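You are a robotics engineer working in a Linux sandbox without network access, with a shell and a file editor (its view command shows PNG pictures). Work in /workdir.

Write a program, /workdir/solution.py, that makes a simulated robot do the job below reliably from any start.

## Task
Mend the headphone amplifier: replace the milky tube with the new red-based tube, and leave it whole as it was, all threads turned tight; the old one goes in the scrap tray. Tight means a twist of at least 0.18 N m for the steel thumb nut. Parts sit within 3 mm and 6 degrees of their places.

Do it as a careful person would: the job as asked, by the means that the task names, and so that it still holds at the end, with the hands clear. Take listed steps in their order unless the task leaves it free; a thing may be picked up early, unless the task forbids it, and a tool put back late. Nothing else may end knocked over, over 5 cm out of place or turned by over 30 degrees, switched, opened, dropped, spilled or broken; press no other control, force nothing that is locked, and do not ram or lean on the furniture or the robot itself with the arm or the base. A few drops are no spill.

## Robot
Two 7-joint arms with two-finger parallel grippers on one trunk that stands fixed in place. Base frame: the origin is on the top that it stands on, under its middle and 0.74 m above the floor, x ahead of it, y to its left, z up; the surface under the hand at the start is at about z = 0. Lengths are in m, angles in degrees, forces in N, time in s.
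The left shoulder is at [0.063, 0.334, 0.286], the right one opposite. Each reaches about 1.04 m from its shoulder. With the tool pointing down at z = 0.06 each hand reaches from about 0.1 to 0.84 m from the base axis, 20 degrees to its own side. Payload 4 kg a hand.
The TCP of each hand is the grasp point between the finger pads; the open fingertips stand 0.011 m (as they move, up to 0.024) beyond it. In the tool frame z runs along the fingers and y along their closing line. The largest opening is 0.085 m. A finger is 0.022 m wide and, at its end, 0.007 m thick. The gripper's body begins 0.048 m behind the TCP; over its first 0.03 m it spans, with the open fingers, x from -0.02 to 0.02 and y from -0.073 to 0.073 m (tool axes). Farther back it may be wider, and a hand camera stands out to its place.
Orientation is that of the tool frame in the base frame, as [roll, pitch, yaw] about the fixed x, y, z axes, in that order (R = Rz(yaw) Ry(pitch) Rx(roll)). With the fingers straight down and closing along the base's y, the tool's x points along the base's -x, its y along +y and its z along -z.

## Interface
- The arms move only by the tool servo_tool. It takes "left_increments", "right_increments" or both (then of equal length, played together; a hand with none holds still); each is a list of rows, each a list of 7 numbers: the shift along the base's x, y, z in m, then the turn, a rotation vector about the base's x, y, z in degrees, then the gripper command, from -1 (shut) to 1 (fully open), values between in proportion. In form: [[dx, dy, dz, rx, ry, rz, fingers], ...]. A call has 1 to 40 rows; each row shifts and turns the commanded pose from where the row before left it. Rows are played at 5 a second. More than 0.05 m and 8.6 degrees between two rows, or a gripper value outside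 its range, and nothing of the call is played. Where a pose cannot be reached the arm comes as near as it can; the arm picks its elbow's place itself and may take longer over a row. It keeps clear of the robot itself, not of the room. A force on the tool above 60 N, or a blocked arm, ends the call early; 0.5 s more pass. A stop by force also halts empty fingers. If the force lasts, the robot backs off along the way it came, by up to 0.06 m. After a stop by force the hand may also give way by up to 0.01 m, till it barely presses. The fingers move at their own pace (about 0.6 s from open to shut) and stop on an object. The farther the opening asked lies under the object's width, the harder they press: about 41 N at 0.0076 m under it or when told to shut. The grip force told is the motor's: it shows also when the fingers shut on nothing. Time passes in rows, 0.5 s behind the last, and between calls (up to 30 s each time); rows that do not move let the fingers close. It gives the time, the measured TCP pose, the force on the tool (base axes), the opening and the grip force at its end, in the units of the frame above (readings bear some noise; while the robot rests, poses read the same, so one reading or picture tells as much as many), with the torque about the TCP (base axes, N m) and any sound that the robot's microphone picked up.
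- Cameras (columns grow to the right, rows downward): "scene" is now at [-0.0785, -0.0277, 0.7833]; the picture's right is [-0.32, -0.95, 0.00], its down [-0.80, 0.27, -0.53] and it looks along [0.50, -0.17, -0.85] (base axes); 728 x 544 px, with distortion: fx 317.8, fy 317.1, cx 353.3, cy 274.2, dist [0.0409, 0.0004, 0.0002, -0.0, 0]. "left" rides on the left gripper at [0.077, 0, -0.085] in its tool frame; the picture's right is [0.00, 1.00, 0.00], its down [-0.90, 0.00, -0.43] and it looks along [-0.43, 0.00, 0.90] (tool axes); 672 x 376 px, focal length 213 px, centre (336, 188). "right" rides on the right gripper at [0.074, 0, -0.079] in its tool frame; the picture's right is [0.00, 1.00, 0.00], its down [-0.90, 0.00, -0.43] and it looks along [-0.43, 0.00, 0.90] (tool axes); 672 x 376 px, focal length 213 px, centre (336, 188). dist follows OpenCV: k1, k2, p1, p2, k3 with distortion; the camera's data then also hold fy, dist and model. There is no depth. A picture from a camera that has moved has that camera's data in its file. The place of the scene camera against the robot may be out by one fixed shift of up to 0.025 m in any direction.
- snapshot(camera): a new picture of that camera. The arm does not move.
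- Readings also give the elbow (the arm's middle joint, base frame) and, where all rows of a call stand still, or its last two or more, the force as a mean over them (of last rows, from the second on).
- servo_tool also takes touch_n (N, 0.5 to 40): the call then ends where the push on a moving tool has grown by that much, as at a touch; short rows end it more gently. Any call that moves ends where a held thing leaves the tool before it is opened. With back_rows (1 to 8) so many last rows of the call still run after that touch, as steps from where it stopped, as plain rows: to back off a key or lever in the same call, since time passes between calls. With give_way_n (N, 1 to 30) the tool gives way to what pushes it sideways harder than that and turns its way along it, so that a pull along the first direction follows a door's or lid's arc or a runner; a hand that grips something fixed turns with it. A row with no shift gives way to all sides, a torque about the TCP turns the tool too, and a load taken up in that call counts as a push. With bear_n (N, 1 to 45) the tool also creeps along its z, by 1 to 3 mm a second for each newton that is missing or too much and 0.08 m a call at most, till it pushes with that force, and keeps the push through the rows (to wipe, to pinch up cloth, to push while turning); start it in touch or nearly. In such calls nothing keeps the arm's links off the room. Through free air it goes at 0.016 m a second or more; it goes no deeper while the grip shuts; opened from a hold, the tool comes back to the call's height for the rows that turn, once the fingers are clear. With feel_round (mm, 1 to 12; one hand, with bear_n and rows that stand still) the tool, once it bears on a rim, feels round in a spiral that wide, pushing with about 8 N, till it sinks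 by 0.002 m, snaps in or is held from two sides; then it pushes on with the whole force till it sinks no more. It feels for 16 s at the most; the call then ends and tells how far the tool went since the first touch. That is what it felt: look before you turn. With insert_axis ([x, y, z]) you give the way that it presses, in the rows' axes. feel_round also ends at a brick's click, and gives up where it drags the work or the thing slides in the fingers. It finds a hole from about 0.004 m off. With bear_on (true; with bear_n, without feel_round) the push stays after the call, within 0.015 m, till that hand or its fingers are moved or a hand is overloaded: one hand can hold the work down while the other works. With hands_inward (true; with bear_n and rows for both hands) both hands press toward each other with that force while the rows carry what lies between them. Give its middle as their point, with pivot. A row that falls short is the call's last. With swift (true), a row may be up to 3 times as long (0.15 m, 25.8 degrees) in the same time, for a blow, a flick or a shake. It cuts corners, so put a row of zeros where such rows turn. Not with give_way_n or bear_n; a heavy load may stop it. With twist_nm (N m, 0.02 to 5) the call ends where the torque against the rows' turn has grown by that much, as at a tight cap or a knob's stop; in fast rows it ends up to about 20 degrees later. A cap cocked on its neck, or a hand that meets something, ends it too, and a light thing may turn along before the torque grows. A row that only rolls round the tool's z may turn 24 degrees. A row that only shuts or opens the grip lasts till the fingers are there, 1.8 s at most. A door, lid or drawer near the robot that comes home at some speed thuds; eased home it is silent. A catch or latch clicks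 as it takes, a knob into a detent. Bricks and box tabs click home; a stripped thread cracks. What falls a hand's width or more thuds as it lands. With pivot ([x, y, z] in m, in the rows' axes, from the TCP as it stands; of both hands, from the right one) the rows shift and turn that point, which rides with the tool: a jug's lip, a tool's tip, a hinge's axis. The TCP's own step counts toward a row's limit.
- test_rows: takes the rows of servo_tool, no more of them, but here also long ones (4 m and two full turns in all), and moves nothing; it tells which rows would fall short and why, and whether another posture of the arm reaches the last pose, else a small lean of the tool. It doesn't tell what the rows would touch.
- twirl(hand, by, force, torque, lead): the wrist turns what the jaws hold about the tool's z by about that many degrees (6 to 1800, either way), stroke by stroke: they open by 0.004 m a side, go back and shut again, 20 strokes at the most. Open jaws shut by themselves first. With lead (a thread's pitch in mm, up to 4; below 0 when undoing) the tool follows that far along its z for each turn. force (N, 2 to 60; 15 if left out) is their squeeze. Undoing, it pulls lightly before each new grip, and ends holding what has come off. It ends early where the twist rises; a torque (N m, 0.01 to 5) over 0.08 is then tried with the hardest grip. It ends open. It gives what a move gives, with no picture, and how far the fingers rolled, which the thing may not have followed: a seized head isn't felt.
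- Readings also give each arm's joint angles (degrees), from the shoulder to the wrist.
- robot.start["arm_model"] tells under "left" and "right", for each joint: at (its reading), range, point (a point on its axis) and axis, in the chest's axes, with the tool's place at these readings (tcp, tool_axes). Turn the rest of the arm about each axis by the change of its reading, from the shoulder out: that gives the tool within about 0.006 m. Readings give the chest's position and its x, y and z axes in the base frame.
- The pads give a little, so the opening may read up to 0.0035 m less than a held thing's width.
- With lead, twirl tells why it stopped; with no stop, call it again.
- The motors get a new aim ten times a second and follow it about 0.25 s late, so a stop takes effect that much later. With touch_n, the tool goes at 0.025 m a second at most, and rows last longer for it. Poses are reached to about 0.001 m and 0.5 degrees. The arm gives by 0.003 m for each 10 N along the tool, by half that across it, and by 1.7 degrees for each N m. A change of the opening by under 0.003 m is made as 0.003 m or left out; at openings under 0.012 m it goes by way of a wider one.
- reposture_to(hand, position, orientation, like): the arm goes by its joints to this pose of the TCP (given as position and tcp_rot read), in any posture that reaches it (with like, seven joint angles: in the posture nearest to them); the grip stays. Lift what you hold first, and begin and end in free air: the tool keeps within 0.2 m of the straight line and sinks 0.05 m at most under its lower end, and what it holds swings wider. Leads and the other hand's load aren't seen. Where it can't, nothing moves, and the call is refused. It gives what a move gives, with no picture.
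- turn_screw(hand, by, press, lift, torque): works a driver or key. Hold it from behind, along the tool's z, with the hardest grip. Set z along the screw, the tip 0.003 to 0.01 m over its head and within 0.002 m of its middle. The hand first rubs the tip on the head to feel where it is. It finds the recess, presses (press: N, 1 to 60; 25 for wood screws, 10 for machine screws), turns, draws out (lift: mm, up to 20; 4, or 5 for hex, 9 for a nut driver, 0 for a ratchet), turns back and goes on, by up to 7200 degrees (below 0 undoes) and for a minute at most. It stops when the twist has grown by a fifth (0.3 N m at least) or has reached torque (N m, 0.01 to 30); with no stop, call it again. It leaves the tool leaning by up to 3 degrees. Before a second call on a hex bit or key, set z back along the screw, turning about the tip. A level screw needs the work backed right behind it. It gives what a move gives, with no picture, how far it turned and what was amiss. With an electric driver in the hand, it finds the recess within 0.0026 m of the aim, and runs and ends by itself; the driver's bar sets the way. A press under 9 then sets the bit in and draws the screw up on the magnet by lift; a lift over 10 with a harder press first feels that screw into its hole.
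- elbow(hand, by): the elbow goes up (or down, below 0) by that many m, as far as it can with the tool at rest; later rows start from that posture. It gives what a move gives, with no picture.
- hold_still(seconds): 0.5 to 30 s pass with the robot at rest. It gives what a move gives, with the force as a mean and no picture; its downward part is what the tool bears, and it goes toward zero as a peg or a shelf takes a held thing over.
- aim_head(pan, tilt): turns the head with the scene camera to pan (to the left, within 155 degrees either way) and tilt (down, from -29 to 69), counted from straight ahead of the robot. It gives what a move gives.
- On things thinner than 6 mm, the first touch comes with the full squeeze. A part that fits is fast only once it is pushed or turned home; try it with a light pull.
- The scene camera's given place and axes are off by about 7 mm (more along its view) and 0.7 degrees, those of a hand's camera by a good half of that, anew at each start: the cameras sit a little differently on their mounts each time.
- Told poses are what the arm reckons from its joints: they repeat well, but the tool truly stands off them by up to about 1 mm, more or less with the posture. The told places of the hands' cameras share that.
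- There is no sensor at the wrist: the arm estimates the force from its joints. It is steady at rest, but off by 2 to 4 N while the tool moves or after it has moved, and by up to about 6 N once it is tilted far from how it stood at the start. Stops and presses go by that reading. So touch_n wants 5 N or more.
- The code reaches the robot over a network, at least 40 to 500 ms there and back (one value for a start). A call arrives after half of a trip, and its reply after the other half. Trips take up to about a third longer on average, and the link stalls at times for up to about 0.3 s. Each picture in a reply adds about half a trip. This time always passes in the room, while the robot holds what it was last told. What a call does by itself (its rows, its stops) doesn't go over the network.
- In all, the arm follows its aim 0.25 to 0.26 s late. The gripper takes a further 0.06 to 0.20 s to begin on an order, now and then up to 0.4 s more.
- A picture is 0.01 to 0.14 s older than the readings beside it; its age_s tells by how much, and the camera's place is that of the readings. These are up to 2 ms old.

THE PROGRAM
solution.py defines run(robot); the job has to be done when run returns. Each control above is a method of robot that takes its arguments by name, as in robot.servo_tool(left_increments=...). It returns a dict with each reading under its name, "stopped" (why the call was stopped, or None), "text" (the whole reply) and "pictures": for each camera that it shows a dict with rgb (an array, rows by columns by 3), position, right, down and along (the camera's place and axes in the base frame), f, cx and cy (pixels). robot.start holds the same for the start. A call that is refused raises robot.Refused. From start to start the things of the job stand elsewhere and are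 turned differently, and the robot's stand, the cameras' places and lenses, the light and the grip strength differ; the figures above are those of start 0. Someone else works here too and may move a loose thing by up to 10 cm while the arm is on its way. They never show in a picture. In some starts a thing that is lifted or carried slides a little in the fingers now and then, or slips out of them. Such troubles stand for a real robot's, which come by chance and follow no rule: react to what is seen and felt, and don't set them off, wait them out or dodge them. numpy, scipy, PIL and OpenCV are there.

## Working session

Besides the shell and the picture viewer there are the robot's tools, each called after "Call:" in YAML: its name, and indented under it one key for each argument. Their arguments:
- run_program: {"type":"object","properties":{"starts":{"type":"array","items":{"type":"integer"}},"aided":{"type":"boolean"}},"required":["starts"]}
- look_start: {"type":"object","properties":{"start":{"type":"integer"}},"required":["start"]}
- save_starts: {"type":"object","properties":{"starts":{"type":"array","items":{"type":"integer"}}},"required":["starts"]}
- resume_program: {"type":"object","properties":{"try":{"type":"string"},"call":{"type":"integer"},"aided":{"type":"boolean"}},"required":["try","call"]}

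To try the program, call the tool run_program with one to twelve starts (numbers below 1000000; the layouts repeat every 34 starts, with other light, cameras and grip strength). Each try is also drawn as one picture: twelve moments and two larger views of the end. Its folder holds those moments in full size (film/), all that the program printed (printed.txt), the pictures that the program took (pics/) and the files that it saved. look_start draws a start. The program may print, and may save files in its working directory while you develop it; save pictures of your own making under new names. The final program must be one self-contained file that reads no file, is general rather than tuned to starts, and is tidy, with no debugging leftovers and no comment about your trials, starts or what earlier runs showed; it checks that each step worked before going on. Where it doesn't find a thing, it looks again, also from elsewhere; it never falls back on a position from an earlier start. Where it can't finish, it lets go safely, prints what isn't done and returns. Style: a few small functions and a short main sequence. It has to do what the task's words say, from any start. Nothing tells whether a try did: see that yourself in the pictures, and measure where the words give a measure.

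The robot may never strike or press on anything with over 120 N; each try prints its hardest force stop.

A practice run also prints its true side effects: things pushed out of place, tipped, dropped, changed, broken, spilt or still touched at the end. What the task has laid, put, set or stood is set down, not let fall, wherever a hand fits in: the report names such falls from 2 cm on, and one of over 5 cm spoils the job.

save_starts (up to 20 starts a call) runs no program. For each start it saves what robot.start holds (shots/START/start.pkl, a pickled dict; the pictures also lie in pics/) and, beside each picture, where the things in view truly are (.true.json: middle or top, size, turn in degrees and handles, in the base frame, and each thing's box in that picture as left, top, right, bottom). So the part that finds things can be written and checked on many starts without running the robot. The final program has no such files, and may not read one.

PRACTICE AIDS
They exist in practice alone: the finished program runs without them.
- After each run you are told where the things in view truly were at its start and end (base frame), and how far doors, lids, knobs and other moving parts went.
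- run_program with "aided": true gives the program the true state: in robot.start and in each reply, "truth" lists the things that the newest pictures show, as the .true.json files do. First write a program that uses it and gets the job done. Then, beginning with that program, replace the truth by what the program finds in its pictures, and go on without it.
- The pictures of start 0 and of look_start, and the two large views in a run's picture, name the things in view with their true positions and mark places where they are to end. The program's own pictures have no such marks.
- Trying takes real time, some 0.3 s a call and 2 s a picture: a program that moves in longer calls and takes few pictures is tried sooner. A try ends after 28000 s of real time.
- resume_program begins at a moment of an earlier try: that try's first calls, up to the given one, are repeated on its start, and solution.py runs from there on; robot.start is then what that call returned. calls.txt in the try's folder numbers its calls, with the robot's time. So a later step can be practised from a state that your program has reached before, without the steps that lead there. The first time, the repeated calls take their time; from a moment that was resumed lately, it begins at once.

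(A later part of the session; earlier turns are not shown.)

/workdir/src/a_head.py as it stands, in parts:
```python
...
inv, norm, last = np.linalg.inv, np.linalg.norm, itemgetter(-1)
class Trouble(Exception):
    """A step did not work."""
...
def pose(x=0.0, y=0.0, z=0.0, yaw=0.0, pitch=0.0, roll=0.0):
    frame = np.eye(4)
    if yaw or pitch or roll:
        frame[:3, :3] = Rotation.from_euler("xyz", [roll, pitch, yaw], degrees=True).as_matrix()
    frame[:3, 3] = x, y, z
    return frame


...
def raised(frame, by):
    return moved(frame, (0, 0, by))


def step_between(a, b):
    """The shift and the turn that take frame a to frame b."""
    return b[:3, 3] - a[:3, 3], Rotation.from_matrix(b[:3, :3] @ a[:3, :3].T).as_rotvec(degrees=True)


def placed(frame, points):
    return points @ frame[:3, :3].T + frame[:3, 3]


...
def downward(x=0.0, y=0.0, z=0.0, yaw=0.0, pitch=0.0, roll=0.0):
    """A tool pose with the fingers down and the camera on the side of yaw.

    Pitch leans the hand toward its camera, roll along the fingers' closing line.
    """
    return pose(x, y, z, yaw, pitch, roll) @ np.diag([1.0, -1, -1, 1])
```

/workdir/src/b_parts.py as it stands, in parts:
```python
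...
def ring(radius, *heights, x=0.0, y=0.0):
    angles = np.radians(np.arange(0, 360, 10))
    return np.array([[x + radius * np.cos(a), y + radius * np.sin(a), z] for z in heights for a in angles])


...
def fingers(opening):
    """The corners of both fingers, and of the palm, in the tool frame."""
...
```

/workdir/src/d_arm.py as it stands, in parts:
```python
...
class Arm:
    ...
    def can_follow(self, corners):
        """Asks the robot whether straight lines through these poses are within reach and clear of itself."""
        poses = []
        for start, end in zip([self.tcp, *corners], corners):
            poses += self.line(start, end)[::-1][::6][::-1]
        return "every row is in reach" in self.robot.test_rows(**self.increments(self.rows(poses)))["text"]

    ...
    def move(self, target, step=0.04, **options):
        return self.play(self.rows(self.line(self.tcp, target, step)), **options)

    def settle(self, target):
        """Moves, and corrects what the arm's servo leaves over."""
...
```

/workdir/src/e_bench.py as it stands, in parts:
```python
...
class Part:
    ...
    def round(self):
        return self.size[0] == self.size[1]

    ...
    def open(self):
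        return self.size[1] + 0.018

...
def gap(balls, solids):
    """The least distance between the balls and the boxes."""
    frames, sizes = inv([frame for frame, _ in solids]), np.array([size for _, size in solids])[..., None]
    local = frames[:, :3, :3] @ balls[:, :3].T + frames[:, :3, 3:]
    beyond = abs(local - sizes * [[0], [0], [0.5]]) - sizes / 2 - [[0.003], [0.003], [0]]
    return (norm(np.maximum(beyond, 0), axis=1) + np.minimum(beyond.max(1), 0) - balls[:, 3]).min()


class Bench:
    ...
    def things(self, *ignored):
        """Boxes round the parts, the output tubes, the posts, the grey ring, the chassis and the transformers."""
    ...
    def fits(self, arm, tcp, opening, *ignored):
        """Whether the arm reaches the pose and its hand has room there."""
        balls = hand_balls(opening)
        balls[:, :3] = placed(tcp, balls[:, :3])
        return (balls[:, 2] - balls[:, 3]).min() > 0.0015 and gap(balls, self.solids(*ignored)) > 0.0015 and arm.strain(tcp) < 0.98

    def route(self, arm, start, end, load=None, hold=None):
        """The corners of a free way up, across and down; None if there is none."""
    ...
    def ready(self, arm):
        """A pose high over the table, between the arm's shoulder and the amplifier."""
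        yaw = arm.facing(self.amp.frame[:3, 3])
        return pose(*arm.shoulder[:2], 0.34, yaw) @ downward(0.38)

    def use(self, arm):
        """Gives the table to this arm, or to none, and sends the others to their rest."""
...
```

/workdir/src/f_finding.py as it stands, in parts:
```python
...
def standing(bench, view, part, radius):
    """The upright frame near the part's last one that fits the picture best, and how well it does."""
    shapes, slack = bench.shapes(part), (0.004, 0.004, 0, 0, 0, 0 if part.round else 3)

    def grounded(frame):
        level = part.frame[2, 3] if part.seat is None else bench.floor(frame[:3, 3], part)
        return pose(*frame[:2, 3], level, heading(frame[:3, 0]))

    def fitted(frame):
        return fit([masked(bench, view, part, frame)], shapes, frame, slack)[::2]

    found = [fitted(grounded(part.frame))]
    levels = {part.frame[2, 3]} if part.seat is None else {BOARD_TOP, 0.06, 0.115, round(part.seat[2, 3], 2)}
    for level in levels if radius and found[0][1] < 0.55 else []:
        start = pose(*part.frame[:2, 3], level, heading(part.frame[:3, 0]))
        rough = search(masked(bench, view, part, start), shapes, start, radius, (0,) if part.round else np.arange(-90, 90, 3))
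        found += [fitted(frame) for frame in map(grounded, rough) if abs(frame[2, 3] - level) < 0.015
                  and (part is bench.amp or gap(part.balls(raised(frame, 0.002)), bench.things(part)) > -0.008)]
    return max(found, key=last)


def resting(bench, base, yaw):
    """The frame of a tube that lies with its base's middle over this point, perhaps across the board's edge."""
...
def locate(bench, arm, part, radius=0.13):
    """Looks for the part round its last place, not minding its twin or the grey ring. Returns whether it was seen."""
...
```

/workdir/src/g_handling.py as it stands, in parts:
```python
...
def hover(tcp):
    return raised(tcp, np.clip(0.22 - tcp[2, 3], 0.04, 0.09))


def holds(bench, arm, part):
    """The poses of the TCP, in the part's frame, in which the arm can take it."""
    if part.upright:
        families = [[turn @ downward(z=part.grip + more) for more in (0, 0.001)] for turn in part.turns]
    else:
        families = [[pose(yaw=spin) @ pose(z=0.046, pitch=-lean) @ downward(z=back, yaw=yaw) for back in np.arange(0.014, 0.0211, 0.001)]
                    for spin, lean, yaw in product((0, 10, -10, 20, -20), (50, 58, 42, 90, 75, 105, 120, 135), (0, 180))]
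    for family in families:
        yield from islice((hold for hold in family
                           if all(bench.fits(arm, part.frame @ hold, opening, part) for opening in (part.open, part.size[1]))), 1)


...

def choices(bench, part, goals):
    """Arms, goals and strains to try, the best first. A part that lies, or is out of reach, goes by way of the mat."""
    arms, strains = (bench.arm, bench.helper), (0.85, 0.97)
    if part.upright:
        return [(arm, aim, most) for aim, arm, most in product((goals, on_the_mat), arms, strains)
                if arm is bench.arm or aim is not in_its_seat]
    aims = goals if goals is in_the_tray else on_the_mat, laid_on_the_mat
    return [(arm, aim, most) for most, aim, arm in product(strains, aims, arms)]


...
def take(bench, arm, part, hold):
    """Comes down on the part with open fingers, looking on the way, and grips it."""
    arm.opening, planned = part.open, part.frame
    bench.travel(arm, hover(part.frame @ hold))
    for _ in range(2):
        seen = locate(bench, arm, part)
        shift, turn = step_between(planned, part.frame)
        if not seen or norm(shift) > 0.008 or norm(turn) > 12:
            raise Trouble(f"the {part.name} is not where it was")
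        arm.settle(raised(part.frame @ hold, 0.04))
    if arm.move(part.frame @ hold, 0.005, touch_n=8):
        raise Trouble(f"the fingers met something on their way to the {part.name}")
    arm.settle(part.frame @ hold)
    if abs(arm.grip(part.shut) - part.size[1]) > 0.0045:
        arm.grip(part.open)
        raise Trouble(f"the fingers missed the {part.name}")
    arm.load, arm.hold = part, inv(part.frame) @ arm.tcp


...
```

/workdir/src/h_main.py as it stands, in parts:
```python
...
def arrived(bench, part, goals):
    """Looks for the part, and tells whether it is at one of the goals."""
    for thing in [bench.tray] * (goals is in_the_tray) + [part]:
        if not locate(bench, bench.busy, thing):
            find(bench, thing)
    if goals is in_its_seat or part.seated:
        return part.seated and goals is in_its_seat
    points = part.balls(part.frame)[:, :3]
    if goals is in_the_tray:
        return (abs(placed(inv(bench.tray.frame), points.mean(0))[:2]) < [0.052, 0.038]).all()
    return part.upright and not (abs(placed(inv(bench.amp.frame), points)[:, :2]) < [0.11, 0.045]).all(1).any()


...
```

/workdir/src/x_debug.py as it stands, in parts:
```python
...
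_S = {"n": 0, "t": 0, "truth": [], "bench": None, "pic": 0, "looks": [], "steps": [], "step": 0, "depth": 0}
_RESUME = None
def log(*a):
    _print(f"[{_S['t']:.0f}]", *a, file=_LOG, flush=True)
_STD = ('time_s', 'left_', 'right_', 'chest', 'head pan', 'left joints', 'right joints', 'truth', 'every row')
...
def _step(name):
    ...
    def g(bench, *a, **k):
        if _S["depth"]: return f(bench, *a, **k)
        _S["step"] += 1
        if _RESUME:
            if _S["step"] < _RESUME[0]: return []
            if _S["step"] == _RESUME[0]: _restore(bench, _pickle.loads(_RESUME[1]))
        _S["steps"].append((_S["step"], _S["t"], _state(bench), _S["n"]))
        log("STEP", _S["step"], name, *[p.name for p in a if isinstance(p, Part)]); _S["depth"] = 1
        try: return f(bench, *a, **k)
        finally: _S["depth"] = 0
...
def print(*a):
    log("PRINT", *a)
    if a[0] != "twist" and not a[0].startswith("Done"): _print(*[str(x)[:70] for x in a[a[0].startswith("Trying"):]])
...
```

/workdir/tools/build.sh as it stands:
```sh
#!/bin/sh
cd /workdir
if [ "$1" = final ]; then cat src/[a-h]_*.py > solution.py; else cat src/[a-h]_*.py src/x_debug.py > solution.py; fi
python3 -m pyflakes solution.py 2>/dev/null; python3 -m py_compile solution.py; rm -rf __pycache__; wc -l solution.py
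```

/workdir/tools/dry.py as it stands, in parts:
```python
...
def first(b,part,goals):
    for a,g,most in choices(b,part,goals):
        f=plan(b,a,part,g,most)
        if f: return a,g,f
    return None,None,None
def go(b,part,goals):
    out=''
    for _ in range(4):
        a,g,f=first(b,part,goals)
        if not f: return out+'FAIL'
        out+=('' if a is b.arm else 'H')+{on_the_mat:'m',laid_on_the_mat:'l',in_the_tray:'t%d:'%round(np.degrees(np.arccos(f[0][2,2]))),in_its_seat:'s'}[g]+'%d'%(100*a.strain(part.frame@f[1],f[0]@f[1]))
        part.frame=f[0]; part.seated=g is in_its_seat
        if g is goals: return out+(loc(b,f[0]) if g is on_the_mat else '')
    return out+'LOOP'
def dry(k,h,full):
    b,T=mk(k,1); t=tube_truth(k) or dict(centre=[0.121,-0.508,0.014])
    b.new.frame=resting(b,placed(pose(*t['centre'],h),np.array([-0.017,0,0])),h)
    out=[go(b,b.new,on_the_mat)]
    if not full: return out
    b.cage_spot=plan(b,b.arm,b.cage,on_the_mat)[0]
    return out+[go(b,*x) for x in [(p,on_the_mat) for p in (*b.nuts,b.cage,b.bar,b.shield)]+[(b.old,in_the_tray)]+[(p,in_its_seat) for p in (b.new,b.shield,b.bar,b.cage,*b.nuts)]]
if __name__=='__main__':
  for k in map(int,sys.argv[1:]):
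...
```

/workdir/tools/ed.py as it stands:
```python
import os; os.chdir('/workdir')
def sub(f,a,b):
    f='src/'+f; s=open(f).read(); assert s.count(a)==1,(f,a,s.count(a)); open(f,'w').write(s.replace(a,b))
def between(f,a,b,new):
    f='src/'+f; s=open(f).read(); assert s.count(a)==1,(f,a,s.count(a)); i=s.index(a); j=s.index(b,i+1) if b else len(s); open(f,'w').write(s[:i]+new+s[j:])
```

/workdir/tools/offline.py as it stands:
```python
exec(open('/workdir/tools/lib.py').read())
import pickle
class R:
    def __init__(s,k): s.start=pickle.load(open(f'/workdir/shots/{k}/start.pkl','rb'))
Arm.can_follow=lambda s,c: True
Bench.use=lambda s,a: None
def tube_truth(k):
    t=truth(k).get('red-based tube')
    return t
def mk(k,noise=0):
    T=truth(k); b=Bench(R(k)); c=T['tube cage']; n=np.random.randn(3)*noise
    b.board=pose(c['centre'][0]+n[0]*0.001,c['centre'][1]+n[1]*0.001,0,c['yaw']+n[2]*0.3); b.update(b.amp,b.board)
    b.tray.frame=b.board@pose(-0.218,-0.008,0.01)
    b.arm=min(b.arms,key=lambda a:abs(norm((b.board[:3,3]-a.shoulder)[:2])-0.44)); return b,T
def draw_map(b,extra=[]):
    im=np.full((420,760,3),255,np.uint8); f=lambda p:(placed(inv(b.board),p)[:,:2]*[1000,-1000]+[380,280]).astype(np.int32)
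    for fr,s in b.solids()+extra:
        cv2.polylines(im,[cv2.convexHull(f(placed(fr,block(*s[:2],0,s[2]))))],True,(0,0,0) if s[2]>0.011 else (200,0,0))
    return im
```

View /tmp/o.png

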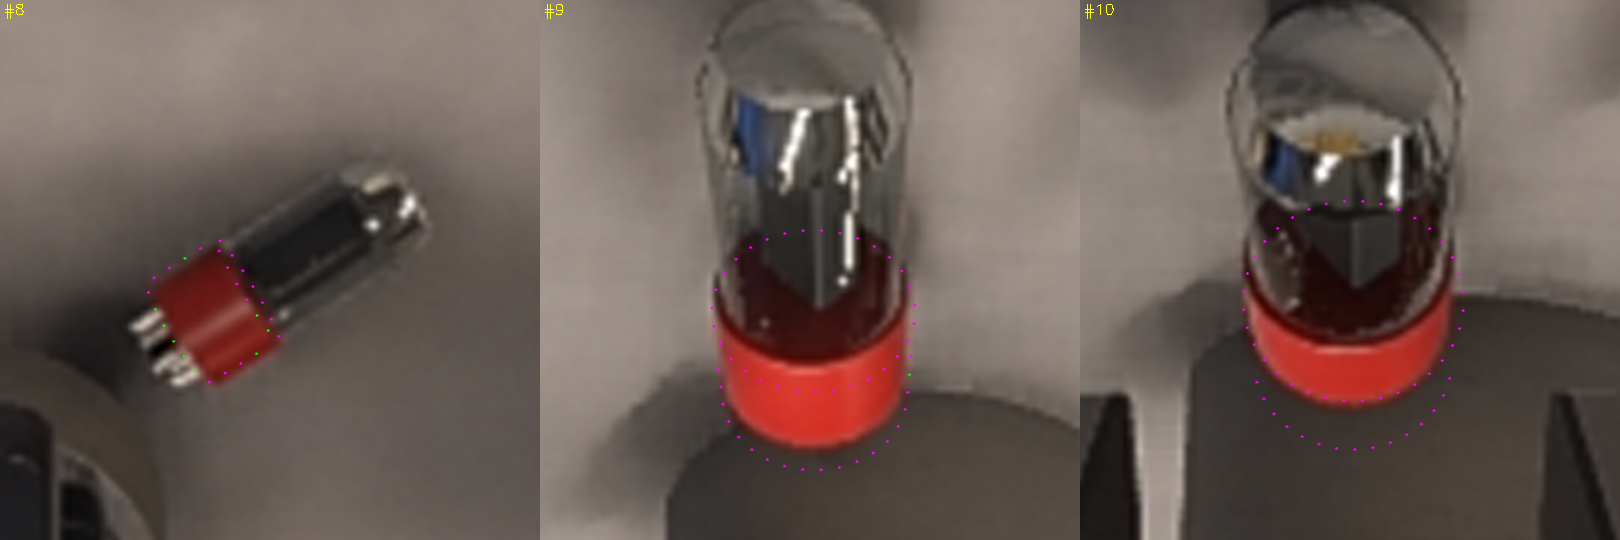

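```bash
cd /workdir; python3 - <<'E'
exec(open('tools/ed.py').read())
between('g_handling.py','def holds(','def choices(','''def holds(bench, arm, part, goals):
    """The poses of the TCP, in the part's frame, in which the arm can take it, the safest first.

    A tube that is only to be laid elsewhere may be taken askew, since it turns into line between the fingers.
    """
    if part.upright:
        families = [[turn @ downward(z=part.grip + more) for more in (0, 0.001)] for turn in part.turns]
    else:
        leans = (50, 58, 42) if goals is on_the_mat else (90, 75, 105, 58, 120, 42, 135)
        families = ([pose(z=along, roll=skew) @ pose(yaw=spin, pitch=-lean) @ downward(z=back, yaw=yaw) for back in np.arange(0.014, 0.0211, 0.001)]
                    for skew, along, spin, lean, yaw in product((0, 20, -20) if goals is laid_on_the_mat else [0], (0.046, 0.02, 0.033),
                                                                (0, 10, -10, 20, -20), leans, (0, 180)))
    for family in families:
        roomy = (hold for hold in family if all(bench.fits(arm, part.frame @ hold, opening, part) for opening in (part.open, part.size[1])))
        if bench.fits(arm, part.frame @ family[-1], part.open, part):
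            yield from islice(roomy, 1)


def plan(bench, arm, part, goals, most=0.98):
    """A goal to which the arm can bring the part with at most this strain, and the hold for that; None if there is none.

    The goals come in groups, the best group first. Within a group, little strain and level fingers count.
    """
    start = arm.tcp if arm is bench.busy else bench.ready(arm)
    ways = [(arm.hold, [start])] if arm.load else (
        (hold, bench.route(arm, start, part.frame @ hold)) for hold in holds(bench, arm, part, goals)
        if arm.strain(part.frame @ hold, hover(part.frame @ hold)) < most)
    ways, refused = list(islice(filter(last, ways), 12)), 0
    for group in goals(bench, part) if ways else []:
        options = [(max(arm.strain(goal @ hold, hover(goal @ hold), there[-1]), 0.4),
                    abs(there[-1][2, 1]) + abs((goal @ hold)[2, 1]), goal, hold, there)
                   for goal in group for hold, there in ways if there and bench.fits(arm, goal @ hold, part.open, part)]
        for strain, _, goal, hold, there in sorted(options, key=lambda option: option[0] + option[1]):
            back = (there and strain < most and refused < 30 and bench.route(arm, hover(goal @ hold), bench.ready(arm))
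                    and bench.route(arm, there[-1], goal @ hold, part, hold))
            if back:
                bench.use(arm)
                if arm.can_follow(there + back):
                    return goal, hold
                refused += 1
                if not arm.can_follow(there):
                    there.clear()
    return None


''')
between('g_handling.py','    for _ in range(2):\n        seen = locate','    if arm.move(part.frame @ hold, 0.005','''    for _ in range(1 + part.upright):
        seen = locate(bench, arm, part)
        shift, turn = step_between(planned, part.frame)
        if not seen or norm(shift) > (0.008 if part.upright else 0.018) or norm(turn) > 15:
            raise Trouble(f"the {part.name} is not where it was")
        if not part.upright:
            part.frame = planned
        arm.settle(raised(part.frame @ hold, 0.04))
''')
sub('g_handling.py','''    """Comes down on the part with open fingers, looking on the way, and grips it."""''','''    """Comes down on the part with open fingers, looking on the way, and grips it.

    The camera sees a lying tube too slantwise to do more than confirm its place.
    """''')
sub('h_main.py','if not locate(bench, bench.busy, thing):','if not (locate(bench, bench.busy, thing) and thing.upright):')
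sub('f_finding.py','''    found = [fitted(grounded(part.frame))]
    levels''','''    found = [fitted(grounded(part.frame))]
    turns = (0,) if part.round else np.arange(-90, 90, 3) if part.seat is not None else np.arange(-42, 43, 3)
    levels''')
sub('f_finding.py','radius, (0,) if part.round else np.arange(-90, 90, 3))','radius, turns)')
sub('f_finding.py','''    return max(found, key=last)


def resting''','''    return max(found, key=lambda item: item[1] + 0.08 * (item is found[0]))


def resting''')
E
grep -n "part.upright\|def upright" src/*.py | head -20
cat > tools/cover.py <<'E'
exec(open('/workdir/tools/dry.py').read().split("if __name__")[0])
def place(b,c,h):
    f=resting(b,placed(pose(*c,h),np.array([-0.017,0,0])),h); b.new.frame=f
    pts=np.c_[placed(f,ring(0.014,*np.linspace(0,0.071,6))[::3]),np.zeros(72)]; pts[:,2]=np.maximum(pts[:,2],0.015)
    return gap(pts,b.things(b.new)+b.body+[(b.tray.frame,b.tray.size)])
if __name__=='__main__':
  for k in map(int,sys.argv[1:]):
    t=tube_truth(k) or dict(centre=[0.121,-0.508,0.014]); out=[]; t0=time.time()
    for h in range(0,360,30):
        b,T=mk(k,1); g=place(b,t['centre'],h)
        out.append('-' if g<0.005 else re.sub(r'\[.*','',go(b,b.new,on_the_mat)))
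    print(k,*out,round(time.time()-t0),'s',flush=True)
E
(python3 tools/cover.py 6 9 14 24 30 27 29 > /tmp/c1.txt &  python3 tools/cover.py 22 3 17 31 32 5 18 26 > /tmp/c2.txt; wait); cat /tmp/c1.txt /tmp/c2.txt
```

```text
src/e_bench.py:24:    def upright(self):
src/g_handling.py:38:    if part.upright:
src/g_handling.py:81:    if part.upright:
src/g_handling.py:101:    for _ in range(1 + part.upright):
src/g_handling.py:104:        if not seen or norm(shift) > (0.008 if part.upright else 0.018) or norm(turn) > 15:
src/g_handling.py:106:        if not part.upright:
src/h_main.py:49:    return part.upright and not (abs(placed(inv(bench.amp.frame), points)[:, :2]) < [0.11, 0.045]).all(1).any()
6 Hm82 l33m84 l58m77 l41m77 l40m77 l56m77 l54m77 l64m77 l70m84 l41m84 l37m84 Hm84 250 s
9 FAIL - - - FAIL m83 l56m84 - - - m84 l71m77 60 s
22 l54m76 l75m84 l84m84 l76m79 l70m84 m77 m76 m84 l70m76 l70m82 l71m79 l57m77 67 s
3 l57m77 l54m77 l62m76 l66m76 l63m79 l62m84 m81 m78 m84 l34m84 l65m76 l62m77 59 s
17 l57m77 l57m77 l63m79 l65m79 l63m79 m67 m78 m83 l64m76 l63m76 l64m76 l54m76 28 s
31 l60m84 l43m82 - - - l63m76 l71m84 l64m84 - - - Hm84 64 s
32 l53m84 l62m76 - - - - l63m84 l61m84 - - - Hm82 57 s
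5 Hm79 Hl80m84 Hl70m76 Hl56m84 Hl57m84 Hl60m84 Hl71m84 Hl77m84 Hl66m84 Hm83 Hm79 Hm83 182 sTraceback (most recent call last):
  File "/workdir/tools/cover.py", line 11, in <module>
    out.append('-' if g<0.005 else re.sub(r'\[.*','',go(b,b.new,on_the_mat)))
                                                     ~~^^^^^^^^^^^^^^^^^^^^
  File "<string>", line 14, in go
ValueError: cannot convert float NaN to integer
Traceback (most recent call last):
  File "/workdir/tools/cover.py", line 11, in <module>
    out.append('-' if g<0.005 else re.sub(r'\[.*','',go(b,b.new,on_the_mat)))
                                                     ~~^^^^^^^^^^^^^^^^^^^^
  File "<string>", line 14, in go
ValueError: cannot convert float NaN to integer
```

```bash
cd /workdir; sed -i 's/np.arccos(f\[0\]\[2,2\])/np.arccos(min(f[0][2,2],1))/' tools/dry.py; (python3 tools/cover.py 14 24 30 27 > /tmp/c1.txt &  python3 tools/cover.py 29 18 26 12 23 > /tmp/c2.txt; wait); cat /tmp/c1.txt /tmp/c2.txt
```

```text
14 l67m84 l71m84 l76m84 l71m82 m65 m72 l36m82 l53m76 l72m82 l64m76 l74m79 l72m79 64 s
24 FAIL l45m84 - - - l52m77 FAIL - - - - l34m84 55 s
30 l78m84 l74m84 - - m65 m71 l76m84 l80m84 - - l61m77 l75m84 92 s
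27 l71m84 l67m84 l65m84 l69m82 l58m84 m75 m77 l37m84 l51m76 l62m84 l69m79 l56m77 116 s
29 l67m84 l61m84 l81m84 l70m82 m84 m73 m83 l38m82 l73m82 l83m77 l70m79 l72m79 56 s
18 Hm79 l62m75 l84m78 Hl60m84 Hl61m84 Hl63m84 Hl68m84 Hl77m84 Hl69m76 Hm80 Hm79 Hm79 230 s
26 Hm84 m56 m46 m84 l65m84 l48m77 l47m76 l63m77 Hm79 Hm79 Hm79 Hm81 36 s
12 m69 - - - - l62m77 l62m76 - - - - Hm84 6 s
23 l48m79 l64m77 l62m77 l57m77 l56m77 l56m77 l58m84 l63m84 l48m84 l49m84 Hm81 Hm84 80 s
```

```bash
cd /workdir; python3 - <<'E'
exec(open('tools/ed.py').read())
sub('x_debug.py','_RESUME = None\n','_RESUME = None\n_STOP = 99\n')
sub('x_debug.py','''        _S["step"] += 1
''','''        _S["step"] += 1
        if _S["step"] > _STOP: raise Trouble("practice stop")
''')
E
tools/build.sh; sed -i 's/^_STOP = 99/_STOP = 3/' solution.py
```

```text
1289 solution.py
```

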